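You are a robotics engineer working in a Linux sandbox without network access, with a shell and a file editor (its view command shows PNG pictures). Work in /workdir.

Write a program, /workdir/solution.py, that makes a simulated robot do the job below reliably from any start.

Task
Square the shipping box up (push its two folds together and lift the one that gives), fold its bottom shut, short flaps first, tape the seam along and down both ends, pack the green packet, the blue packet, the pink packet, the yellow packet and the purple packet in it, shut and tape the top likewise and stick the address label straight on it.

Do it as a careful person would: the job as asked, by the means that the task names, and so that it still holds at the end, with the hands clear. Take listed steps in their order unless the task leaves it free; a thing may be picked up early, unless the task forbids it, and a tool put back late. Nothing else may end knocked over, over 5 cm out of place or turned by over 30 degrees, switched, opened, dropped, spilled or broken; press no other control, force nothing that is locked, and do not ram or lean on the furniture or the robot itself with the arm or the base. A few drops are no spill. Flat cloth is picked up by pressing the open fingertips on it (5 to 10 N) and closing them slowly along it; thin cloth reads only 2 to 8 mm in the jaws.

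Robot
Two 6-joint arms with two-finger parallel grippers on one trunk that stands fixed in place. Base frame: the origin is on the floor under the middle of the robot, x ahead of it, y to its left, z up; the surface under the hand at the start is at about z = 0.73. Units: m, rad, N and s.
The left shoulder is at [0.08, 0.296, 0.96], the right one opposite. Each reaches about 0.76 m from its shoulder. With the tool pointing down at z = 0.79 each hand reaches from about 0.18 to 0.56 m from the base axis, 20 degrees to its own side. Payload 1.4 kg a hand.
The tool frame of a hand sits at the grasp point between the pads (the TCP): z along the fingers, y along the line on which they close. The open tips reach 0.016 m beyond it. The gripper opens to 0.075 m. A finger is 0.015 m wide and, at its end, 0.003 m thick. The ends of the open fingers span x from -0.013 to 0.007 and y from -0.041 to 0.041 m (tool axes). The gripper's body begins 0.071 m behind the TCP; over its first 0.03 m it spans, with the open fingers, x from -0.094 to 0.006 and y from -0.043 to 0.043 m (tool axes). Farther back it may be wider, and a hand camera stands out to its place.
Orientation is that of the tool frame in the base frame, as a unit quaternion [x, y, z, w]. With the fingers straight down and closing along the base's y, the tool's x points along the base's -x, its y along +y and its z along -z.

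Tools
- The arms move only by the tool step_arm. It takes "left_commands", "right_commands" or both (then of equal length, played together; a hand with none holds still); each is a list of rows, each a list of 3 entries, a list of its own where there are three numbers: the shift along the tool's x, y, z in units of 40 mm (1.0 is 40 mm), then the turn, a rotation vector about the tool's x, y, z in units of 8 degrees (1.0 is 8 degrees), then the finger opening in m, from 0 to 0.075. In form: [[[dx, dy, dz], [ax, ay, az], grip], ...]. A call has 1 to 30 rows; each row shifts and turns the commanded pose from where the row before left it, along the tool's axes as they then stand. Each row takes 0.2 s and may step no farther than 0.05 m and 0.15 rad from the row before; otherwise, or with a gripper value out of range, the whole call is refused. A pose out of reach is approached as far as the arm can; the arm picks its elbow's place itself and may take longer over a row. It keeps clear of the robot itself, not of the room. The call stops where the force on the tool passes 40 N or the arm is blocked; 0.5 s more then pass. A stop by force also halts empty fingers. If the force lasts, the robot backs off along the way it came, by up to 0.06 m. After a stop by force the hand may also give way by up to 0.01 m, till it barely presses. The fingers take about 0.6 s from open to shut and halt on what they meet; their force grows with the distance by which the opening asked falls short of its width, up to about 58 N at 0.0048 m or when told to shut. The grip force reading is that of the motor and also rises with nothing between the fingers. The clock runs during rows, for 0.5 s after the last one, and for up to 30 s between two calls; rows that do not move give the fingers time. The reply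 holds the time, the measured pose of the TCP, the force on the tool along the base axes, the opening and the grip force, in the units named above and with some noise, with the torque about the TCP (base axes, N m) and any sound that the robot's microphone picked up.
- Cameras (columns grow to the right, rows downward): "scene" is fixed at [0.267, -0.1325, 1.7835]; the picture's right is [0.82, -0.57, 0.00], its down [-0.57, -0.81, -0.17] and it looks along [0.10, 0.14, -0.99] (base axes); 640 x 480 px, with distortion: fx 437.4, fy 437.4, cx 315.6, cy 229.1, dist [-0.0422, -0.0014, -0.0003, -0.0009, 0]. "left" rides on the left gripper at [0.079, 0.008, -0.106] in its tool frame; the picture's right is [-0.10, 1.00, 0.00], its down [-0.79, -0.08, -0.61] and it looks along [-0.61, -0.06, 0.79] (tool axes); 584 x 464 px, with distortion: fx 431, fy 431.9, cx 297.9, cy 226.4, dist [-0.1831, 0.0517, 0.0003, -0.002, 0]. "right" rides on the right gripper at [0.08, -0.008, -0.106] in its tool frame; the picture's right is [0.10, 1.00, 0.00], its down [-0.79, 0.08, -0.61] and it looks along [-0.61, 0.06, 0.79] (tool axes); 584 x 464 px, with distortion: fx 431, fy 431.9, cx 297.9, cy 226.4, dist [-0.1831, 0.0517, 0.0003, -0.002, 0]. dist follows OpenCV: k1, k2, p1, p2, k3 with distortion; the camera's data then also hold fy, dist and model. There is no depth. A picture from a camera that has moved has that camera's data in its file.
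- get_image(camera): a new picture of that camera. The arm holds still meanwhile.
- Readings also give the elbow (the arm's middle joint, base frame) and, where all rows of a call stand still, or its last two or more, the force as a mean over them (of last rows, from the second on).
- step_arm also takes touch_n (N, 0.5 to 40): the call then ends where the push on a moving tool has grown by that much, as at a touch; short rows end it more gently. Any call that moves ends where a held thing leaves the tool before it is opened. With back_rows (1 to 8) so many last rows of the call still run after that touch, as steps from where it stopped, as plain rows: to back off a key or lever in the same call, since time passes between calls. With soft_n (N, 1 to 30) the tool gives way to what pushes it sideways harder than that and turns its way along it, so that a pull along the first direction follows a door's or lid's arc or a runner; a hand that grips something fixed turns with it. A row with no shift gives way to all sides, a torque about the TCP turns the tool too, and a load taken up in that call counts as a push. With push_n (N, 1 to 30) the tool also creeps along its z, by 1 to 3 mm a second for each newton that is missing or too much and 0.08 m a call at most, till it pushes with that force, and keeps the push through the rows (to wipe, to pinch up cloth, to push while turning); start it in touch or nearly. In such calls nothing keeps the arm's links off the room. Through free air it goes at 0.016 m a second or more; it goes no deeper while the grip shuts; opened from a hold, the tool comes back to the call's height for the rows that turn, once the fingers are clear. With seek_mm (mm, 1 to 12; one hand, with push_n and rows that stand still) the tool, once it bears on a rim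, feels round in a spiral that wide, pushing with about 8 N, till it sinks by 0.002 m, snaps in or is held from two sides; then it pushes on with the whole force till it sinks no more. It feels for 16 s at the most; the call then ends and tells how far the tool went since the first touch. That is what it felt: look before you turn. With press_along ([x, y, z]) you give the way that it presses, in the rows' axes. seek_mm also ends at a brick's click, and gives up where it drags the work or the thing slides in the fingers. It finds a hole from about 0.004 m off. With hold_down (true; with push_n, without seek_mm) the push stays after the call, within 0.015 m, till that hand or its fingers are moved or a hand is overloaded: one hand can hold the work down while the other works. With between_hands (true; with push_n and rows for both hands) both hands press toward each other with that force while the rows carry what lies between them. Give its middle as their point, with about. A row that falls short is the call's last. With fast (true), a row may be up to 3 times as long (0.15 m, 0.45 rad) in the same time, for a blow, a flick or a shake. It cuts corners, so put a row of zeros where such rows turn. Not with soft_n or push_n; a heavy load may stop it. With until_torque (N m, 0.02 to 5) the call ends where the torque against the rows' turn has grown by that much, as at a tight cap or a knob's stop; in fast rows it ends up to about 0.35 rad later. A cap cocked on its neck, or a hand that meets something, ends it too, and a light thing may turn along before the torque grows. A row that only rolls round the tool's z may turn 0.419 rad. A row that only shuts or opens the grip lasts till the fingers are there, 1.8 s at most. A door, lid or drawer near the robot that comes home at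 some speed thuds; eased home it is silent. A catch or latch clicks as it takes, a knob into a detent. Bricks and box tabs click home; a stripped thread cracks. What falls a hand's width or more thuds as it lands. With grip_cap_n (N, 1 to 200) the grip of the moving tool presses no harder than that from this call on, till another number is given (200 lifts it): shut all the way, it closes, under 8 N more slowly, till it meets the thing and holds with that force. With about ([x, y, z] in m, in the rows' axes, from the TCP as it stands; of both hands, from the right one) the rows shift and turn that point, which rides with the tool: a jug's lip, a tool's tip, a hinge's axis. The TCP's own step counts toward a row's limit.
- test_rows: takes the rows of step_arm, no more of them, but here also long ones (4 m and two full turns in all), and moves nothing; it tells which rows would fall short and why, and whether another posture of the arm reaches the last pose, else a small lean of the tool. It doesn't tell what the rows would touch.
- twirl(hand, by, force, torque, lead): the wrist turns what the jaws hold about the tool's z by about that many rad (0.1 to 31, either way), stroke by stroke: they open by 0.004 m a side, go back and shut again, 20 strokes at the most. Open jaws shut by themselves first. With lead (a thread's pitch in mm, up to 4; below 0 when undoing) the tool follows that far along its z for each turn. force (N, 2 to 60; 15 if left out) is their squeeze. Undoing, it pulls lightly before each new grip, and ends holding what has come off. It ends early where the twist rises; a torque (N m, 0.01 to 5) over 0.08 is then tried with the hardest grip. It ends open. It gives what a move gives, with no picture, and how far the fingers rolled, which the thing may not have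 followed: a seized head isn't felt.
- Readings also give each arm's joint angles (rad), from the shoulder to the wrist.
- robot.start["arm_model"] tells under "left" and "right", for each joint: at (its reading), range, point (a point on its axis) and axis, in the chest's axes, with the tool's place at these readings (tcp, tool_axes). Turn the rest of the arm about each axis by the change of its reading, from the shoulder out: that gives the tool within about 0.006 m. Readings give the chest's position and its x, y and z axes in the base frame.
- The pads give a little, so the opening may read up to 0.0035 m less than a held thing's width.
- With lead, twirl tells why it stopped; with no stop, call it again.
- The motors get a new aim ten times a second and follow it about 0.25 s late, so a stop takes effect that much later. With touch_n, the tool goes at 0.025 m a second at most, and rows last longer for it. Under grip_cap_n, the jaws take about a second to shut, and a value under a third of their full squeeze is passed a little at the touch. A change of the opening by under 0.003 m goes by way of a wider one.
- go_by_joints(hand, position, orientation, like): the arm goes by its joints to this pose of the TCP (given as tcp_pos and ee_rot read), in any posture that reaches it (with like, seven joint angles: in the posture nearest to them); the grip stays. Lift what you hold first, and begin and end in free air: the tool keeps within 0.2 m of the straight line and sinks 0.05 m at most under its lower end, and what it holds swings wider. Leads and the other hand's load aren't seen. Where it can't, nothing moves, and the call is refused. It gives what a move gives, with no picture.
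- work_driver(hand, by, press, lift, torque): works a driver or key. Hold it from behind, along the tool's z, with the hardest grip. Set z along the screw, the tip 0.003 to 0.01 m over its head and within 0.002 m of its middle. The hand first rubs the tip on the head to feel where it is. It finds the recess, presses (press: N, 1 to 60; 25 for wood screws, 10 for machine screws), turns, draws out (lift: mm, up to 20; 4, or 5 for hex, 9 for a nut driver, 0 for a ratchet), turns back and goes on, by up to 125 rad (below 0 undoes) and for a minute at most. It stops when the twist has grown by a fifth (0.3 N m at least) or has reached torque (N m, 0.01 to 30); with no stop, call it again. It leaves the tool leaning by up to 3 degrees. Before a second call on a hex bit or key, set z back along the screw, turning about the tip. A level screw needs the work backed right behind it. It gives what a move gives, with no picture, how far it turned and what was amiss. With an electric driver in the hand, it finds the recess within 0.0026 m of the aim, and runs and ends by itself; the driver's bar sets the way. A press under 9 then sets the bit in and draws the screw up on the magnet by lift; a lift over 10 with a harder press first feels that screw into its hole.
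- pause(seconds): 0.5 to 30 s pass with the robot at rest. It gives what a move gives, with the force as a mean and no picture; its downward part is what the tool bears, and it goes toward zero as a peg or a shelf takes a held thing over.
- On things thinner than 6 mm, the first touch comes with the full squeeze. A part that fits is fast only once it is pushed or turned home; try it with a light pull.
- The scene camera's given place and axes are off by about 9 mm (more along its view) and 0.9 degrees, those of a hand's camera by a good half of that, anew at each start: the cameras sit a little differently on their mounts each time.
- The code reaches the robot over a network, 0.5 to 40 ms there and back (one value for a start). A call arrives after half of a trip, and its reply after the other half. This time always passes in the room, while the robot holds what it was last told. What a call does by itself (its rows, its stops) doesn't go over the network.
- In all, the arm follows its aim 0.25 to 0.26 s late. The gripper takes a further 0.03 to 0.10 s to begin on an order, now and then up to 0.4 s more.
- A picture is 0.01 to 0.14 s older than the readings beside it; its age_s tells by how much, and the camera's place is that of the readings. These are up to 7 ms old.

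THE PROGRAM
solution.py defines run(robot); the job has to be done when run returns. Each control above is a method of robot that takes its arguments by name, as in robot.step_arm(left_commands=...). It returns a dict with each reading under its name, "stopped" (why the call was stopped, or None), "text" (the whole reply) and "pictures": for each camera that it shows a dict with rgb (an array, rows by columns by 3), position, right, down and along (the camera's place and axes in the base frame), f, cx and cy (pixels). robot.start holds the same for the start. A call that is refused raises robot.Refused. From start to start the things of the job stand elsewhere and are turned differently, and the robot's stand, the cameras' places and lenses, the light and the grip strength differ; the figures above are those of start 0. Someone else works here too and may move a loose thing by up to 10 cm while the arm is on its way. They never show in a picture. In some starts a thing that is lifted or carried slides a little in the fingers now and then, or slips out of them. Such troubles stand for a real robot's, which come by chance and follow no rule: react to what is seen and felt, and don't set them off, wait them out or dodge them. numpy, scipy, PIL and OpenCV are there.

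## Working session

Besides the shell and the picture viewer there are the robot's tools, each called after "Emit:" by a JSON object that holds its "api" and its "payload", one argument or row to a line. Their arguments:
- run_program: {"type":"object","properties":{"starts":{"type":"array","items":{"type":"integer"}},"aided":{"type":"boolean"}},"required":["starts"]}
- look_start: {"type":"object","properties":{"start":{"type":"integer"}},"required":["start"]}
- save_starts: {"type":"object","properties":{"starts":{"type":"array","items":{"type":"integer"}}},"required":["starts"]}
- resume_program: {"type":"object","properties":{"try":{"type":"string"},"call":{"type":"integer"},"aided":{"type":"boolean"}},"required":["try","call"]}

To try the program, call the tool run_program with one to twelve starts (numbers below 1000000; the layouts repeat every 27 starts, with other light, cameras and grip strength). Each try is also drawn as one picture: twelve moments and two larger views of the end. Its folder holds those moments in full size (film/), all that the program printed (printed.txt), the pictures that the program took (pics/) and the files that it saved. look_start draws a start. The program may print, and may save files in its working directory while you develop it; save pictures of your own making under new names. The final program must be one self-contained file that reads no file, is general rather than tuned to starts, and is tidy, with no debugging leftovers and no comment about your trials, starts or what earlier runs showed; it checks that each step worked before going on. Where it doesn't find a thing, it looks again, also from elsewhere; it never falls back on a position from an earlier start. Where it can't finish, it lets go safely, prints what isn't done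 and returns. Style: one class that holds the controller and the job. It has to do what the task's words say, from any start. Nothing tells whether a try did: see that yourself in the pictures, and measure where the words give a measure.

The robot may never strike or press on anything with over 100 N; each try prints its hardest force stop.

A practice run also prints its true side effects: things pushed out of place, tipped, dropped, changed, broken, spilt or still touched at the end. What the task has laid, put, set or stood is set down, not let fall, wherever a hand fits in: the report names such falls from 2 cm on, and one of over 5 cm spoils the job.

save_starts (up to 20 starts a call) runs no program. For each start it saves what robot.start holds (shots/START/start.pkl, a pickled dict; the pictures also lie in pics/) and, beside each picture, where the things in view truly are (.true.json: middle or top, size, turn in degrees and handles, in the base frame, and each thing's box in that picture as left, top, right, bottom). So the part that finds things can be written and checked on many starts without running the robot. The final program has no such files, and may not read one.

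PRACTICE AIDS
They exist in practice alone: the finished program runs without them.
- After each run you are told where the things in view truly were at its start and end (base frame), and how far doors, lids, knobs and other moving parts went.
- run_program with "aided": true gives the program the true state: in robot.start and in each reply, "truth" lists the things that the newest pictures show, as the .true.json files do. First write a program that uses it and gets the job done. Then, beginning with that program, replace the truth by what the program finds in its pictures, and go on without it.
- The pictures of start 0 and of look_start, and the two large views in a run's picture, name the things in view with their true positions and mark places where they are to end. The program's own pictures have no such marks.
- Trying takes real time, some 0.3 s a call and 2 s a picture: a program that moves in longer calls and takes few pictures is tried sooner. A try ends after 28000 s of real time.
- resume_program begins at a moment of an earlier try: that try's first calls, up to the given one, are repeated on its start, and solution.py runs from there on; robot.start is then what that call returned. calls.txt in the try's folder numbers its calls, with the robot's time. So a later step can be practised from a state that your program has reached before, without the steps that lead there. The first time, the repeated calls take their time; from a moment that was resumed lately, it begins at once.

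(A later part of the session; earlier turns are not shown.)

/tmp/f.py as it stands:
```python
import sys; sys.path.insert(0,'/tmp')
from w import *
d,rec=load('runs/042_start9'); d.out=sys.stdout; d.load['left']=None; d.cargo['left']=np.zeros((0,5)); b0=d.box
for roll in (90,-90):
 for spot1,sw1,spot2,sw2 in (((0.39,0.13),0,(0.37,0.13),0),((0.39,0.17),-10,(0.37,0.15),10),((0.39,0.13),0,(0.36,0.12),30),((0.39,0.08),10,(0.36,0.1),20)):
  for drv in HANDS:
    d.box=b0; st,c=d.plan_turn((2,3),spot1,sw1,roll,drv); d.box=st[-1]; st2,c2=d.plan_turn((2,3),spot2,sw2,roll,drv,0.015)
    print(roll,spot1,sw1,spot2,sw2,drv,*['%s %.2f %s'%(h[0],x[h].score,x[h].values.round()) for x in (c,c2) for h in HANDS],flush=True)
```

```bash
cd /workdir; cat src/70_pack.py src/75_label.py; cat dev/harness.py dev/mk.py dev/dry.py
```

```text
    # ---------------------------------------------------------------- packing

    def plan_pick(self, name, hand, pose, tries=100):
        """The best grasp across a packet's width, as upright as may be."""
        (centre, rot), (_, width, height) = pose, PACKETS[name]

        def route(spin, lean, off, side):
            tool = rot @ about(Z, spin + off) @ leaning(lean, side)
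            point = centre + Z * (height / 2 - BITE) + tool[:, 2] * [0.008, 0.008, 0]
            return [touch(point + Z * up, tool, width + 0.022) for up in (0.045, 0.0)]

        scenes = [self.blocks(but=[name])] * 2
        return max((self.choose(hand, partial(route, spin), [-35, -18, -12], [52, 18, 12], scenes, first=[0, 0, 0],
                                tries=tries, cost=np.array([0.003, 0.005, 0.01])) for spin in (0, 180)),
                   key=lambda choice: choice.score)

    def inside(self, along, across, height):
        middle, frame = self.seam()
        return np.r_[middle[:2], FLOOR] + frame @ [along, across, height]

    def plan_place(self, name, hand):
        """A way down into the box that ends with the packet's lowest edge on its slot, or as little above it as the hand allows."""
        (middle, frame), (_, width, height), (*slot, turned) = self.seam(), PACKETS[name], SLOTS[name]

        def route(spin, lean, side, yaw, across, hover, first_lean, first_side, *entry):
            lying = frame @ about(Z, turned + yaw)
            tool, first = (lying @ about(X, s) @ about(Y, -a) @ leaning(0, 0, spin) for a, s in ((lean, side), (first_lean, first_side)))
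            edge = -Y * np.sign(side) * width / 2
            point = edge + about(X, side) @ (Z * (height - BITE) - edge) + X * 0.008 * np.sin(np.radians(lean))
            down, over = self.inside(*np.add(slot, [0, across, hover])) + lying @ point, middle + frame @ [*entry, FLAP + 0.05]
            twist = turn_of(first.T @ tool)
            return [touch(over + (down - over) * share, first @ turn(twist * min(1.0, 1.5 * share)), width + 0.008)
                    for share in (0, 0.25, 0.5, 0.78, 1)]

        most = np.array([45, 28, 8, 0.004, 0.012, 45, 40, 0.06, 0.04])
        return max((self.choose(hand, partial(route, spin), -most * (np.arange(9) != 4), most, first=np.zeros(9), tries=800,
                                cost=np.array([0.001, 0.003, 0.005, 10, 5, 0.0005, 0.0005, 0.3, 0.3])) for spin in (0, 180)),
                   key=lambda choice: choice.score)

    def drag(self, name, places):
        """Press on a packet and draw it to where one of the hands that have a way into the box can grasp it."""
        (centre, rot, half), scene = self.things[name][0], self.blocks(but=[name])
        outline = np.array([(u, v, 0.5) for u in (-1, -0.5, 0, 0.5, 1) for v in (-1, 0, 1)]) * half @ rot.T + centre

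        def free(shift):
            gaps = [self.gaps(outline + shift * share, scene).min() for share in np.linspace(0, 1, 7)]
            return min(gaps) > min(0.012, gaps[0] - 0.001) and self.on_table(centre + shift, 0.05)

        def route(shift, u, v, spin, yaw, lean, last_lean):
            point = centre + rot @ [u, v, half[2]]
            return [touch(point + shift * share + Z * up, about(Z, yaw) @ about(Y, 180 - lean - (last_lean - lean) * share) @ about(Z, spin),
                          0.0, -Z * push)
                    for share, up, push in ((0, 0.025, 0), (0, 0.003, 0), (0, 0.001, 3.5), (0.5, 0.001, 3.5), (1, 0.001, 3.5), (1, 0.025, 0))]

        shifts = [about(Z, yaw) @ X * length for length in (0.04, 0.08, 0.12, 0.17) for yaw in range(0, 360, 20)]
        shifts = [shift for shift in shifts if shift[0] < 0.05 and free(shift)]
        worth = [max(self.plan_pick(name, hand, (centre + shift, rot), tries=24).score for hand in places) - np.linalg.norm(shift)
                 for shift in shifts]
        plans = []
        for k in np.argsort(worth)[::-1][:12]:
            for hand in HANDS:
                ahead = heading(centre - ARM_ROOT * [1, SIDE[hand], 1])
                plan = self.choose(hand, partial(route, shifts[k]), [-0.6 * half[0], -0.4 * half[1], -180, ahead - 60, 0, 0],
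                                   [0.6 * half[0], 0.4 * half[1], 180, ahead + 60, 65, 65], tries=250, cost=np.array([4, 8, 0, 0, 0, 0]))
                plans.append((min(plan.score, 0.6), worth[k], hand, plan, shifts[k]))
            if max(plan[0] for plan in plans) >= 0.6:
                break
        score, _, hand, plan, shift = max(plans, key=lambda plan: plan[:2], default=(0,) * 5)
        self.say("drag", name, hand, score, _, shift, plan and plan.values)
        if score < 0.25:
            raise Setback("the %s packet is out of reach" % name)
        self.travel(hand, plan.path[0], 0.0)
        self.move(0.025, **{hand: plan.route[1:3]})
        self.move(0.06, **{hand: plan.route[3:5] + [plan.route[4]._replace(push=np.zeros(3)), plan.route[5]]})
        self.things[name] = [(centre + shift, rot, half)]

    def carry(self, name, hand, pick, place):
        """Grasp a packet and set it down in the box. The loosened jaws let it turn flat as it meets its slot."""
        centre, rot, half = self.things[name][0]
        self.travel(hand, pick.path[0], pick.route[0].opening)
        self.move(0.06, **{hand: pick.route[1]})
        self.fingers(3, dict(grip_cap_n=22), **{hand: 0.0})
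        tcp, tool = self.pose(hand)
        corners = np.array([(u, v, w) for u in (-1, 0, 1) for v in (-1, 1) for w in (-1, 1)]) * half @ rot.T + centre
        self.cargo[hand] = np.c_[(corners - tcp) @ tool, np.zeros((len(corners), 2))]
        del self.things[name]
        self.move(0.08, **{hand: pick.route[0]._replace(opening=0.0)})
        self.travel(hand, place.path[0]); self.note(name)
        way_in = [way._replace(opening=0.0) for way in place.route]
        self.move(0.12, **{hand: way_in[1:-1]}); self.note(name)
        self.move(0.04, 1, dict(grip_cap_n=4), **{hand: way_in[-1]}); self.note(name)
        self.cargo[hand] = np.zeros((0, 5))
        self.move(0.1, 2, dict(grip_cap_n=200), **{hand: place.route[-1]}); self.note(name)
        if name == "green":
            self.shove(hand, place.route[-1].rot)
        self.move(0.14, **{hand: place.route[-2::-1]}); self.note(name)

    def shove(self, hand, tool):
        """Push the first packet against the near wall, where the hand can't set it down, by opening the fingers beside it."""
        for part in ([(0.008, 0.048, None), (-0.03, 0.048, 0.0)], [(-0.03, 0.017, 0.0), (-0.015, 0.017, 0.03), (-0.008, 0.017, OPEN)]):
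            self.move(0.06, 1, **{hand: [touch(self.inside(0, across, height), tool, opening) for across, height, opening in part]}); self.note("green")

    def pack(self, name):
        places = {hand: self.plan_place(name, hand) for hand in HANDS}
        self.say("places", name, [(place.score, place.values) for place in places.values()])
        places = {hand: place for hand, place in places.items() if place.score > 0.35}
        for _ in range(5):
            pose = self.find_packet(name)
            picks = {hand: self.plan_pick(name, hand, pose) for hand in places}
            hand = max(picks, key=lambda hand: min(picks[hand].score, places[hand].score + 0.2))
            self.say("pack", name, hand, picks[hand].score, picks[hand].values)
            if picks[hand].score > 0.5:
                self.travel(OTHER[hand], PARK)
                self.carry(name, hand, picks[hand], places[hand])
                centre, rot = self.find_packet(name)
                self.packed[name] = (self.box.rot.T @ (centre - self.box.centre), self.box.rot.T @ rot, self.things.pop(name)[0][2])
                return
            self.drag(name, places)
        raise Setback("the %s packet can't be grasped" % name)

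    # ---------------------------------------------------------------- the label

    @staticmethod
    def nip(point, frame, pitch, roll, opening):
        """The jaws one above the other, pitched down along the frame's x, with the lower fingertip on a point."""
        tool = frame @ about(Y, 90 + pitch) @ about(Z, roll)
        return touch(point + tool[:, 1] * np.sign(tool[2, 1]) * opening / 2, tool, opening)

    def take_label(self):
        """Pinch the end that overhangs the feeder and peel the label off. Returns the hand's pitch and roll."""
        centre, rot = self.label

        def route(roll, pitch):
            return [self.nip(centre + rot @ [along - LABEL[0] / 2, 0, height], rot, pitch, roll, opening) for along, height, opening in (
                (-0.025, -0.018, 0.045), (PINCH - 0.002, -0.02, 0.045), (PINCH - 0.001, -0.004, 0.02), (PINCH - 0.001, -0.002, 0.0),
                (PINCH + 0.02, 0.07, 0.0), (PINCH + 0.02, 0.13, 0.0))]

        roll, choice = max(((roll, self.choose("right", partial(route, roll), [38], [70], [self.blocks(but=["feeder"])] * 6, first=[40],
                                               tries=30, cost=0.01)) for roll in (90, -90)), key=lambda found: found[1].score)
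        self.say("label", roll, choice.score, choice.values)
        self.travel("right", choice.path[0], 0.045)
        self.move(0.04, right=choice.route[1]); sheet(self, "right")
        self.move(0.03, right=choice.route[2]); sheet(self, "right")
        self.move(0.03, 3, right=choice.route[3]); sheet(self, "right")
        self.move(0.04, right=choice.route[4]); sheet(self, "right")
        self.move(0.06, right=choice.route[5]); sheet(self, "right", "scene")
        return choice.values[0], roll

    def stick_label(self, pitch, roll):
        """Lay the label on the left flap, free end first, press that down, let go and pat it all over."""
        middle, frame = self.seam()
        spot, free = middle + frame @ [0, 0.041, 0], LABEL[0] - PINCH

        def lay(angle, back=0.0, up=0.0, opening=0.0):
            point = spot + frame @ (X * (LABEL[0] / 2 - back) - about(Y, angle) @ X * free + Z * up)
            return self.nip(point, frame, 40, roll, opening)

        def pats(*angles):
            return [touch(spot + frame @ [along, 0, up], frame @ leaning(*angles), 0.05) for along in (0.045, 0.022, 0.0, -0.022, -0.045)
                    for up in (0.012, 0.001)]

        self.travel("right", self.posture("right", *lay(55, up=0.04)[:2]), speed=0.15); sheet(self, "right", "scene")
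        for angle in (55, 40, 20, 3):
            self.move(0.04, right=lay(angle)); sheet(self, "right")
        right = self.body("right", self.goal["right"], 0.02)
        choice = self.choose("left", pats, [-30, -45, -15], [30, 10, 15], others=[right] * 4 + [None] * 6, first=[0, -15, 0])
        self.say("pat", choice.score, choice.values)
        down = [self.bear_down("left", way, 5) if k % 2 else way for k, way in enumerate(choice.route)]
        self.travel("left", choice.path[0], 0.05); sheet(self, "left")
        self.move(0.06, left=down[1:3][:1] + [choice.route[1]] + down[2:4]); sheet(self, "left", "right")
        self.move(0.05, 3, right=lay(3, opening=0.016)); sheet(self, "right")
        self.move(0.04, right=lay(3, 0.035, 0.004, 0.016)); sheet(self, "right")
        self.move(0.1, right=lay(3, 0.05, 0.05, 0.016)); sheet(self, "right")
        self.travel("right", PARK)
        for k in (4, 6, 8):
            self.move(0.08, left=[choice.route[k - 1], down[k - 2], down[k], down[k + 1]]); sheet(self)
        self.move(0.08, left=[choice.route[9], choice.route[8]]); sheet(self, "left")

# ======================= development harness =======================
import pickle, time, base64, zlib, traceback, copy
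np.set_printoptions(precision=4,suppress=True,linewidth=200)
DEV=[]; DRY=False
class Spy:
    def __init__(s,robot,dev): s.r=robot; s.start=robot.start; s.Refused=robot.Refused; s.dev=dev
    def __getattr__(s,name):
        def call(**kw):
            r=getattr(s.r,name)(**kw); s.dev.heard(name,kw,r); return r
        return call
class Dev(BoxPacker):
    SKIP=('robot','state','records','out','T')
    def __init__(s,robot,saved=None):
        DEV[:]=[s]; s.records=[]; s.out=open('log.txt','w'); s.T={}; s.calls=0; s.tag=''
        if saved and 'calls' in saved:
            s.adrift=set(); s.random=np.random.default_rng(0); s.box=None; s.things={}; s.packed={}; s.cargo={h:np.zeros((0,5)) for h in HANDS}
            s.robot=Spy(robot,s); s.state=robot.start if 'left_tcp_pos' in robot.start else saved['state']
            s.__dict__.update({k:(Box(*v[1:]) if isinstance(v,tuple) and len(v) and isinstance(v[0],str) and v[0]=='Box' else v) for k,v in saved.items() if k not in s.SKIP})
        else:
            BoxPacker.__init__(s,Spy(robot,s))
            if saved: s.__dict__.update(saved)
        s.see(robot.start)
    def plain(s,keys): return {k:(('Box',)+tuple(v) if isinstance(v,Box) else copy.copy(v)) for k,v in s.__dict__.items() if k in keys}
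    def see(s,r):
        for t in r.get('truth') or []: s.T[t['name'].replace('shipping box ','')]=dict(t,call=s.calls)
    def say(s,*a):
        print('#%d'%s.calls,*a,file=s.out,flush=True)
    def heard(s,name,kw,r):
        s.calls+=1; s.see(r)
        s.records.append(dict(n=s.calls,name=name,kw=kw,aim=copy.deepcopy(s.aim),goal=copy.deepcopy(s.goal),load=dict(s.load),push=dict(s.push),lead=dict(s.lead),more=s.plain(('grip','things','packed','gun','held','cargo','box','adrift')),reply={k:v for k,v in r.items() if k!='pictures'}))
        if 'left_tcp_pos' in r and name!='test_rows':
            s.state=r; o='%.1f'%r['clock']
            for h in HANDS:
                if h+'_commands' in kw or kw.get('hand')==h:
                    p,R=s.pose(h); g,G=s.target(h)
                    o+=' |%s %s e%s %.1fd F%s g%.1f/%.0f'%(h[0],p.round(3),((p-g)*1000).round(1),np.degrees(np.linalg.norm(turn_of(R@G.T))),s.effort(h).round(1),r[h+'_finger_gap']*1000,r[h+'_finger_force'])
            extra=[l for l in r['text'].split('\n') if not l.startswith(('clock','left_','right_','chest','left joints','right joints','stops so far'))]
            s.say(o,r['stopped'] or '',' '.join(extra))
    def look(s,name):
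        v=BoxPacker.look(s,name)
        cv2.imwrite('v%04d_%s.png'%(s.calls,name),v['rgb'][:,:,::-1])
        s.records[-1]['view']={k:x for k,x in v.items() if k!='rgb'}; v['n']=s.calls
        return v
    def tell(s,*cams):
        for c in cams or ('scene',): s.look(c)
        b=s.T.get('shipping box')
        if b: s.say('BOX',b['centre'],'yaw',b['yaw'],'tilt',b['tilt'],'' if b['call']==s.calls else 'OLD',' '.join('%s=%.0f'%(k.replace(' bottom flap','B').replace(' top flap','T').replace(' wall','W'),t['now']) for k,t in sorted(s.T.items()) if 'now' in t and t['call']>s.calls-3))
    def mark(s,name):
        d={k:(('Box',)+tuple(v) if isinstance(v,Box) else v) for k,v in s.__dict__.items() if k not in s.SKIP}; d['state']={k:v for k,v in s.state.items() if k!='pictures'}
        pickle.dump(d,open('ck_%s.pkl'%name,'wb')); s.say('MARK',name)
def run(robot):
    saved=None
    if SAVED:
        saved=pickle.loads(zlib.decompress(base64.b64decode(SAVED)))
        if 'calls' not in saved: saved=saved.get(tuple(np.round(robot.start['pictures']['scene']['position'],3)))
    d=Dev(robot,saved)
    try: main(d)
    except Exception: print(traceback.format_exc()[-900:]); d.say(traceback.format_exc())
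    finally:
        d.mark('end'); pickle.dump(d.records,open('rec.pkl','wb'))
def vantage(d,hand,P,dirn,r,up=None):
    dirn=unit(dirn); mp,mr=d.mount[hand]; best=None
    for a in range(0,360,15):
        C=axes(dirn,X if abs(dirn[0])<0.9 else Y)@about(Z,a); R=C@mr.T; p=P-dirn*r-R@mp
        q=d.inverse(hand,p,R)
        if d.slack(q)<0.05: continue
        m=d.slack(q)+ (R[2,0]*0.2)
        if p[2]>0.8 and (best is None or m>best[0]): best=(m,p,R)
    return best and best[1:]
def true_blocks(d,skip=()):
    B={}
    for k,t in d.T.items():
        if k.endswith('packet') or k in('address label',): B[k]=(np.array(t['centre']),about(Z,t['yaw']),np.array(t['size'])/2)
    l=d.T['address label']; R=about(Z,l['yaw']+90); B['feeder']=(np.array(l['centre'])+R@[0.026,0,-0.0375],R,np.array([0.06,0.06,0.0375]))
    g=d.T.get('red tape gun') or dict(centre=[0.474,0.409,0.759],yaw=10); R=about(Z,g['yaw']); c=np.array(g['centre'])
    B['handle']=(c+R@[-0.093,-0.017,0],R,np.array([0.062,0.018,0.016])); B['head']=(c+R@[0.06,0,0],R,np.array([0.094,0.0625,0.029]))
    return {k:v for k,v in B.items() if k not in skip}
TABLE_BLOCK=(np.array([0.5,0,TABLE-0.5]),np.eye(3),np.array([2,2,0.5]))
def tool(lean_x,lean_y,y=Y,frame=np.eye(3)):
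    """fingers pointing down, leaning toward +x and +y by so many degrees"""
    return frame@axes([np.tan(np.radians(lean_x)),np.tan(np.radians(lean_y)),-1],np.array(y,float))
def tip(p,R,g=None,f=(0,0,0)): return Way(np.array(p)-R[:,2]*0.015,R,g,np.array(f,float))
def box_frame(d):
    b=d.T['shipping box']; c=np.array(b['centre']); F=about(Z,b['yaw']+90); c[2]=TABLE
    return c,F
def theta(d):
    t=max((d.T[k] for k in('left wall','right wall') if k in d.T),key=lambda t:t['call']); return t['now']
def gun_axes(t,a):
    a=np.radians(a); u=-Z*np.cos(a)+t*np.sin(a); v=-Z*np.sin(a)-t*np.cos(a); return np.column_stack([u,v,np.cross(u,v)])
def gun_truth(d):
    g=d.T.get('red tape gun') or dict(centre=[0.474,0.409,0.759],yaw=10)
    return np.array(g['centre']),about(Z,g['yaw'])
WALLS=('left','right','front','back')
def fit_truth(T,last=None):
    """Box from truth entries"""
    sk=[t['now'] if k!='back wall' else 180-t['now'] for k,t in T.items() if k.endswith(' wall')]
    sk=np.mean(sk) if sk else last.skew
    fl=np.zeros((2,4)) if last is None else last.flaps.copy()
    for e,en in enumerate(('bottom','top')):
        for i,w in enumerate(WALLS):
            if f'{w} {en} flap' in T: fl[e,i]=T[f'{w} {en} flap']['now']
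    P=BoxPacker.panels(Box(np.zeros(3),np.eye(3),sk,fl)); A=[];B=[]
    for i,w in enumerate(WALLS):
        k='shipping box' if w=='front' else w+' wall'
        if k in T: A.append(P[i][0]); B.append(T[k]['centre'])
        for e,en in enumerate(('bottom','top')):
            t=T.get(f'{w} {en} flap')
            if t: c,R,h=P[4+4*e+i]; A+=[c,c-R[:,1]*h[1]]; B+=[t['centre'],t['pivot']]
    A,B=np.array(A),np.array(B)
    a,b=A.mean(0),B.mean(0); U,_,Vt=np.linalg.svd((B-b).T@(A-a)); R=U@np.diag([1,1,np.linalg.det(U@Vt)])@Vt
    return Box(b-R@a,R,sk,fl),np.abs((A-a)@R.T+b-B).max()
def true_box(d,look=('scene',),quiet=False):
    for c in look: d.look(c)
    if DRY and getattr(d,'box',None): return d.box
    n=max(t['call'] for k,t in d.T.items() if 'flap' in k)
    d.box,e=fit_truth({k:t for k,t in d.T.items() if t['call']==n},getattr(d,'box',None))
    b=d.box
    if not quiet: d.say('BOX',b.centre.round(3),'a',b.rot[:,0].round(2),'h',b.rot[:,2].round(2),'skew %.1f'%b.skew,b.flaps.round().astype(int).tolist(),'err %.1f'%(e*1000))
    return b
def gap_tips(d):
    (p,R),(q,S)=d.pose('left'),d.pose('right'); return np.linalg.norm(p+R[:,2]*0.015-q-S[:,2]*0.015)
def true_things(d):
    B=true_blocks(d); d.things={k:[v] for k,v in B.items() if k not in('handle','head')}; d.set_gun(*gun_truth(d))
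def show(d,name,c): d.say(name,'%.2f'%c.score,None if c.values is None else c.values.round(3)); assert c.score>0.3,name; return c

def start_truth(d):
    d.swing(left=PARK,right=PARK); d.look('scene')
    if 'red tape gun' not in d.T and not DRY:
        d.swing(left=d.posture('left',*vantage(d,'left',np.array([0.48,0.45,0.76]),np.array([0.5,0,-1]),0.33))); d.look('left'); assert 'red tape gun' in d.T; d.look('scene')
    true_things(d); return true_box(d,())

def slips(d):
    b=true_box(d,()); o=[]
    for h in HANDS:
        c,R,_=min(d.panels(b)[:4],key=lambda p:abs((d.tips(h)-p[0])@p[1][:,2])); o.append(((d.tips(h)-c)@R*1000).round(0))
    d.say('   tips on walls',*o)
def where(d):
    c,G=d.gun_pose(); m,F=d.seam(); p=d.roller()
    d.say('   roller',(p*1000).round(1),'force',(F.T@d.effort('left',c+G@ROLLER-d.pose('left')[0])).round(1),'tilt %.0f'%np.degrees(np.arcsin(G[:,0]@F[:,0])))
def _find_packet(d,n):
    t=d.T[n+' packet']
    if DRY and n in d.things: return d.things[n][0][:2]
    if DRY: a,b,z,y=SLOTS[n]; t=dict(centre=d.inside(a,b+0.05*(n=='green'),z+PACKETS[n][2]/2),yaw=y+heading(d.seam()[1][:,0]))
    d.things[n]=[(np.array(t['centre']),about(Z,t['yaw']),np.array(PACKETS[n])/2)]; return d.things[n][0][:2]
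def _note(d,n):
    t=d.T[n+' packet']; b=true_box(d,(),True); m,F=d.seam()
    d.say('   ',n,((np.array(t['centre'])-np.r_[m[:2],FLOOR])@F*1000).round(0),'yaw %.0f tilt'%(t['yaw']-heading(F[:,0])),t.get('tilt'),'box',b.centre.round(3),'' if t['call']==d.calls else 'OLD')
Dev.find_packet=_find_packet; Dev.note=_note
def astraddle(d):
    b=true_box(d,(),True); m,F=d.seam(); p,R=d.pose('right'); g=d.state['right_finger_gap']
    d.say('   flaps',b.flaps[d.upper_end()].round(),[((p+R@[0.004,s*g/2,0.015]-m)@F*1000).round(0) for s in(1,-1)])
def sheet(d,*cams):
    for c in cams: d.look(c)
    t=d.T['address label']; m,F=d.seam(); d.say('    label',t['centre'],((t['centre']-m)@F*1000).round(0),'size',t['size'],'yaw',t['yaw'],'tilt',t['tilt'],t['foot_top_z'],'' if t['call']==d.calls else 'OLD','tips',d.tips('right').round(3))
#!/usr/bin/env python3
"""mk.py exp.py [checkpoint.pkl | cal | runs/X@call]"""
import sys,glob,pickle,base64,zlib,os
import numpy as np
src=''.join(open(f).read() for f in sorted(glob.glob('/workdir/src/*.py')))
saved=''
if len(sys.argv)>2:
    a=sys.argv[2]
    if '@' in a:
        R,n=a.split('@'); n=int(n); cks=[pickle.load(open(f,'rb')) for f in glob.glob(R+'/ck_*.pkl')]
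        d=min((c for c in cks if c['calls']>=n),key=lambda c:c['calls'])
        rec=[r for r in pickle.load(open(R+'/rec.pkl','rb')) if r['n']<=n]; r=rec[-1]; assert r['n']==n
        d.update({k:r[k] for k in('aim','goal','load','push','lead')}); d.update(r.get('more',{})); d['calls']=n
        d['state']=[x for x in rec if 'left_tcp_pos' in x['reply'] and x['name']!='test_rows'][-1]['reply']
        if 'more' not in r:
            for h in('left','right'): d['grip'][h]=[x['kw'][h+'_commands'][-1][2] for x in rec if h+'_commands' in x['kw']][-1]
        raw=pickle.dumps(d)
    else: raw=open('/workdir/dev/cal.pkl' if a=='cal' else a,'rb').read()
    saved=base64.b64encode(zlib.compress(raw)).decode()
    d=pickle.loads(raw)
    if 'calls' in d: print('resume at call',d['calls'])
open('/workdir/solution.py','w').write(src+open('/workdir/dev/harness.py').read()+open(sys.argv[1]).read()+'\nSAVED=%r\n'%saved)
compile(open('/workdir/solution.py').read(),'s','exec')
#!/usr/bin/env python3
"""dry.py start : run solution.py against an ideal fake robot (reach checks only)"""
import sys,os,pickle,json,types,tempfile
import numpy as np
st=int(sys.argv[1])
src=open('/workdir/solution.py').read(); G={}; exec(compile(src,'solution.py','exec'),G)
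start=pickle.load(open(f'/workdir/shots/{st}/start.pkl','rb'))
T=[]
for c in ['scene','left','right']: T+=json.load(open(f'/workdir/shots/{st}/pics/000_{c}.true.json'))['things']
start['truth']=T
class Fake:
    Refused=Exception
    def __init__(s): s.start=dict(start); s.t=0; 'resume' in sys.argv and s.start.pop('left_tcp_pos')
    def reply(s):
        d=G['DEV'][0]; r=dict(start); r.pop('truth'); r['text']=''; r['stopped']=None; r['clock']=s.t
        for h in ('left','right'):
            q=np.zeros(7); q[G['JOINTS']]=d.goal[h]; r[h+'_joint angles']=list(q); r[h+'_finger_gap']=max(d.grip[h],0.003)
        return r
    def step_arm(s,**k):
        for h in ('left','right'):
            for row in k.get(h+'_commands',[]):
                m=3 if k.get('fast') else 1
                assert np.linalg.norm(row[0])*0.04<=0.05*m and np.radians(np.linalg.norm(row[1])*8)<=0.15*m,('row too long',row)
        s.t+=0.5+0.2*max(len(k.get(h+'_commands',[])) for h in ('left','right')); return s.reply()
    def go_by_joints(s,**k): return s.reply()
    def pause(s,seconds): s.t+=seconds; return s.reply()
    def get_image(s,camera): return dict(pictures={camera:start['pictures'][camera]},text='')
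os.makedirs('/tmp/dry',exist_ok=True); os.chdir('/tmp/dry')
f=Fake(); G['DRY']=True; G['run'](f); print('dry: %.0f s, %d calls'%(f.t,G['DEV'][0].calls))
```

```bash
cd /workdir; for f in e13 e14 e17 e19 e20 e21 e30; do echo "## $f"; cat dev/$f.py; done
```

```text
## e13
def main(d):
    b=start_truth(d)
    o,F=d.flat_frame(b); d.park_gun(o[1]+0.19)
    o0,F0=o+[-0.03,0.11,0],np.eye(3)
    d.slide_flat(o0,F0)
    if DRY: d.box=b._replace(centre=b.centre+o0-o)
    for h in (0.006,0.0075,0.0045,0.006):
        b=true_box(d)
        if d.square_once(h,np.array([0.38,0.18])) or DRY: break
    if DRY: d.box=d.set_on_table(Box(np.array([0.38,0.18,0]),about(Z,-1)@np.column_stack([Y,Z,X]),91,np.zeros((2,4))))
    b=true_box(d); d.mark('squared')
    st,c=d.plan_turn((0,1),(0.38,0.18),0,90,'right'); show(d,'l',c['left']); show(d,'r',c['right'])
    d.turn_box(st,c); b=true_box(d); d.mark('stood')
    d.steer_box(np.array([0.39,0.06]),25-heading(b.rot[:,0])); b=true_box(d); d.mark('yawed')
    d.fold_short(); true_box(d); d.mark('short')
    if DRY: d.box=d.with_flaps({0:90,1:90})
    d.set_held(d.gun_grasp(BACKWARD_LEAN,True))
    clear=np.vstack([d.body('left',d.inverse('left',*w[:2]),0.022) for w in d.tape_route(0,-25,-45)[:5]])
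    d.load['left'],d.cargo['left']=None,np.zeros((0,5))
    d.fold_long(clear); true_box(d); d.mark('long')
    if DRY: d.box=d.with_flaps({2:90,3:90})
    d.take_gun(BACKWARD_LEAN,True)
    r=d.tape_route(0,-25,-45,4)
    d.travel('left',d.posture('left',*r[0][:2]),speed=0.15); true_box(d,('scene','left','right')); d.mark('gun')
    tape1(d)
def where(d):
    c,G=d.gun_pose(); m,F=d.seam(); true_box(d,()); d.say('roller',(F.T@(c+G@ROLLER-m)*1000).round(1),'force',(F.T@d.effort('left',c+G@ROLLER-d.pose('left')[0])).round(1))
def tape1(d):
    r=d.tape_route(0,-25,-45,4); z=d.tape_route(0,-25,-45,0)
    d.move(0.025,left=[z[1],r[1]],wait=2); where(d); d.look('left')
    d.move(0.04,left=r[2]); where(d); d.look('left')
    d.move(0.03,left=r[3:5]); where(d); d.look('left'); d.look('scene')
    p,R=d.target('right'); d.move(0.06,right=Way(p+Z*0.02-R[:,2]*0.04,R))
    m,F=d.seam()
    v=vantage(d,'right',m-F[:,0]*0.06,F@np.array([0.45,1,-0.6]),0.3); d.travel('right',d.posture('right',*v)); d.look('right'); where(d)
    d.move(0.05,left=d.roller_way(0,0,-15,0,4)); where(d); d.look('right'); d.look('scene')
    d.move(0.05,left=r[5:7]); where(d); d.look('right'); d.look('scene'); d.mark('far')
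    others=np.vstack([d.body('left',d.inverse('left',*w[:2])) for w in r[6:]])
    c=show(d,'hold',d.choose('right',lambda *a:[d.press_way(*a,0,0.03),d.press_way(*a,force=5)],[-0.08,20,42],[-0.02,55,80],others=[others]*2))
    d.travel('right',c.path[0]); d.move(0.03,right=c.route[1])
    d.move(0.03,left=r[7:9]); where(d)
    d.move(0.03,left=r[9]); where(d); d.look('scene'); d.look('left'); d.mark('down')
    for a in (-35,-25,-15):
        d.move(0.03,left=d.roller_way(LENGTH/2+CARD,-TAIL,a,90,2)); where(d); d.look('left')
    d.move(0.03,left=d.roller_way(LENGTH/2+CARD+0.04,-TAIL,-15,90,0)); where(d); d.look('left'); d.look('scene')
## e14
def main(d):
    b=true_box(d)
    st,c=d.plan_turn((0,1),(0.38,0.15),0,90,'left',spins=(60,120)); show(d,'l',c['left']); show(d,'r',c['right'])
    d.turn_box(st,c); b=true_box(d); d.mark('stood'); assert abs(b.skew-90)<10
    d.fold_short(140,12)
    if DRY: d.box=d.with_flaps({0:90,1:90})
    d.travel('left',PARK); b=true_box(d); d.mark('short')
    assert d.box.flaps[0,:2].min()>50
    d.steer_box(np.array([0.39,0.06]),25-heading(b.rot[:,0])); b=true_box(d); d.mark('yawed'); assert abs(heading(b.rot[:,0])-25)<10
    d.set_held(d.gun_grasp(BACKWARD_LEAN,True))
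    clear=np.vstack([d.body('left',d.inverse('left',*w[:2]),0.022) for w in d.tape_route(0,-25,-45)[:5]])
    d.load['left'],d.cargo['left']=None,np.zeros((0,5))
    d.fold_long(clear); true_box(d); d.mark('long')
    if DRY: d.box=d.with_flaps({2:90,3:90})
    assert d.box.flaps[0,2:].min()>70
    d.take_gun(BACKWARD_LEAN,True)
    true_box(d); r=d.tape_route(0,-25,-45,4)
    d.travel('left',d.posture('left',*r[0][:2]),speed=0.15); true_box(d,('scene','left','right')); d.mark('gun')
    tape1(d)
def where(d):
    c,G=d.gun_pose(); m,F=d.seam(); true_box(d,()); d.say('roller',(F.T@(c+G@ROLLER-m)*1000).round(1),'force',(F.T@d.effort('left',c+G@ROLLER-d.pose('left')[0])).round(1))
def tape1(d):
    r=d.tape_route(0,-25,-45,4); z=d.tape_route(0,-25,-45,0); E=LENGTH/2+CARD
    d.move(0.025,left=[z[1],r[1]],wait=2); where(d); d.look('left')
    d.move(0.04,left=r[2]); where(d); d.look('left')
    d.move(0.03,left=r[3:5]+[d.roller_way(-E+0.025,0,0,0,10)]); where(d); d.look('left'); d.look('scene')
    p,R=d.target('right'); d.move(0.06,right=[Way(p,R),Way(p+Z*0.02-R[:,2]*0.04,R)]); where(d)
    m,F=d.seam()
    v=vantage(d,'right',m-F[:,0]*0.06,F@np.array([0.6,1,-0.8]),0.3); d.travel('right',d.posture('right',*v)); d.look('right'); where(d)
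    d.move(0.05,left=d.roller_way(0.02,0,0,0,10)); where(d); d.look('right'); d.look('scene')
    d.move(0.05,left=[d.roller_way(0.08,0,-10,0,8),r[6]]); where(d); d.look('right'); d.look('scene'); d.mark('far')
    others=np.vstack([d.body('left',d.inverse('left',*w[:2])) for w in r[6:]]); m,F=d.seam()
    c=show(d,'hold',d.choose('right',lambda s,*a:[d.astride(m+F@[s,-0.025,0.03],*a),d.astride(m+F@[s,-0.025,0.002],*a,-Z*8)],[-0.06,30,42],[0.0,52,80],others=[others]*2))
    d.travel('right',c.path[0]); d.move(0.03,right=c.route[1])
    d.move(0.03,left=r[7:9]); where(d)
    d.move(0.03,left=r[9]); where(d); d.look('scene'); d.look('left'); d.mark('down')
    for a in (-35,-25,-15):
        d.move(0.03,left=d.roller_way(E,-TAIL,a,90,2)); where(d); d.look('left')
    d.move(0.03,left=d.roller_way(E+0.04,-TAIL,-15,90,0)); where(d); d.look('left'); d.look('scene')
## e17
def roll(d,spot,swing,raised):
    best=max((d.plan_turn((2,3),spot,swing,90,drv,raised) for drv in HANDS*2),key=lambda p:min(c.score for c in p[1].values()))
    for h,c in best[1].items(): show(d,h,c)
    d.turn_box(*best); return true_box(d)
def main(d):
    true_box(d); d.lay_gun(*d.gun_rest)
    roll(d,(0.39,0.16),-8,0); d.mark('side')
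    b=roll(d,(0.38,0.11),8,0.015); d.mark('upright'); assert b.rot[2,2]>0.99
    d.travel('right',PARK)
    d.steer_box(np.array([0.37,0.14]),80-heading(d.seam()[1][:,0])); true_box(d); d.mark('steered')
    for hold in (5,10,20):
        d.fold_short(115,hold) if hold==5 else again(d,hold)
    true_box(d)
def again(d,hold):
    d.move(0.1,**{h:r[5:] for h,r in d.last.items()}); true_box(d,())
    d.state=d.robot.pause(seconds=hold); true_box(d,())
    d.move(0.1,**{h:[w._replace(push=np.zeros(3)) for w in r[-2:3:-1]] for h,r in d.last.items()}); true_box(d,())
Dev.SKIP+=('last',)
## e19
def main(d):
    for n in PACKETS: d.things[n]=d.things.pop(n+' packet')
    R=about(Y,36); d.things['card']=[(np.array([0.71,0.1,TABLE])+R@[0.003,0,0.165],R,np.array([0.003,0.25,0.165]))]
    d.edges=(0.25,-0.29)
    true_box(d); d.steer_box(np.array([0.35,0.09]),80-heading(d.seam()[1][:,0])); d.travel('left',PARK); true_box(d)
    for n in PACKETS: d.pack(n); d.look('scene'); d.mark(n)
    d.travel('left',PARK); d.travel('right',PARK); true_box(d); d.mark('packed')
    for n in PACKETS: d.note(n)
    d.fold_short()
    if DRY: d.box=d.with_flaps({0:88,1:88})
    d.travel('right',PARK); true_box(d); assert d.box.flaps[1,:2].min()>80
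    d.steer_box(np.array([0.39,0.06]),25-heading(d.seam()[1][:,0])); true_box(d); d.mark('yawed')
    d.fold_long(); true_box(d); d.mark('long2')
    if DRY: d.box=d.with_flaps({0:90,1:90,2:90,3:90})
    assert d.box.flaps[1,2:].min()>80
    d.take_gun(BACKWARD_LEAN,True); d.tape_seam(); d.lay_gun(*d.gun_rest); d.travel('right',PARK); true_box(d); d.mark('taped2')
## e20
def main(d):
    true_box(d); l=d.T['address label']; d.label=(np.array(l['centre']),about(Z,l['yaw']+90))
    d.steer_box(np.array([0.433,0.09]),30-heading(d.seam()[1][:,0])); true_box(d); d.mark('yawed')
    d.fold_long(); true_box(d); d.mark('long2')
    if DRY: d.box=d.with_flaps({0:90,1:90,2:90,3:90})
    assert d.box.flaps[1,2:].min()>80
    d.take_gun(BACKWARD_LEAN,True); astraddle(d); d.look('left')
    try: d.tape_seam()
    except Setback:
        if not DRY: raise
    d.lay_gun(*d.gun_rest); d.travel('right',PARK); true_box(d); d.mark('taped2')
    d.return_gun(); d.travel('left',PARK); true_box(d); d.mark('back')
    held=d.take_label(); d.mark('peeled')
    d.stick_label(*held); d.travel('left',PARK); sheet(d,'scene')
Dev.SKIP+=('last',)
## e21
def main(d):
    true_box(d); middle,frame=d.seam(); roll=-90
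    spot, free = middle + frame @ [0, 0.041, 0], LABEL[0] - PINCH
    def lay(angle, back=0.0, up=0.0, opening=0.0):
        point = spot + frame @ (X * (LABEL[0] / 2 - back) - about(Y, angle) @ X * free + Z * up)
        return d.nip(point, frame, 40, roll, opening)
    def pat(a,up=0.001,b=0,op=0.04): return touch(spot+frame@[a,b,up],frame@leaning(-10,-10,0),op)
    def press(a,f=6,**k):
        d.move(0.1,left=pat(a,0.02,**k)); d.move(0.04,1,left=[pat(a,**k),d.bear_down('left',pat(a,**k),f)]); sheet(d)
    def lift(a,**k): d.move(0.06,left=[pat(a,**k),pat(a,0.025,**k)]); sheet(d)
    def dragtest(a,da,f):
        press(a,f); w=pat(a+da); d.move(0.03,1,left=d.bear_down('left',w,f)); d.say('DRAG',f); sheet(d); d.say('tips',((d.tips('left')-spot)@frame*1000).round()); lift(a+da)
    d.travel("right", d.posture("right", *lay(55, up=0.04)[:2]), speed=0.15); d.look('scene')
    d.move(0.04, right=[lay(a) for a in (55,40,25,8)]); sheet(d,'right')
    d.travel('left',d.posture('left',*pat(0.03,0.025)[:2]),0.04); d.look('left')
    press(0.03)
    d.move(0.05, 3, right=lay(8, opening=0.016)); sheet(d)
    d.move(0.05, right=[lay(8, 0.035, 0.0, 0.016),lay(8, 0.05, 0.05, 0.016)]); sheet(d,'right')
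    d.travel('right',PARK); lift(0.03); d.look('left')
    for a in (0.0,-0.025,-0.045,0.045): press(a); lift(a)
    d.look('left'); d.mark('patted')
    dragtest(0,0.025,2); d.look('left')
    dragtest(0,-0.03,6); d.look('left')
    press(0,12); d.state=d.robot.pause(seconds=4); lift(0)
    dragtest(0,0.03,4); d.look('left')
    d.travel('left',PARK)
    for h,P,dirn in (('right',middle+frame@[-END,0,-0.03],[1,0.7,-0.9]),('right',middle+frame@[END,0,-0.03],[-0.8,1,-0.9]),('left',middle+frame@[END,0,-0.03],[-0.8,-1,-0.9])):
        v=vantage(d,h,P,frame@np.array(dirn),0.26)
        if v:
            try: d.travel(h,d.posture(h,*v),OPEN); d.look(h); d.travel(h,PARK)
            except Setback as e: d.say(e)
        else: d.say('no vantage',h,dirn)
Dev.SKIP+=('last',)
## e30
def main(d):
    d.swing(left=PARK, right=PARK)
    views = [d.look("scene")]
    for hand in HANDS:
        qs=TOUR - np.eye(6)[0] * (0.3 if hand == "left" else 0.0)
        if hand=='left': qs=np.vstack([[-0.02, 0.2, 1.8, 0.9, 2.2, -1.5],qs])
        for q in qs:
            d.swing(**{hand: q})
            views.append(d.look(hand))
        d.swing(**{hand: PARK})
    d.look('scene')
    d.mark('toured')
    print('clock',d.state['clock'])
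```

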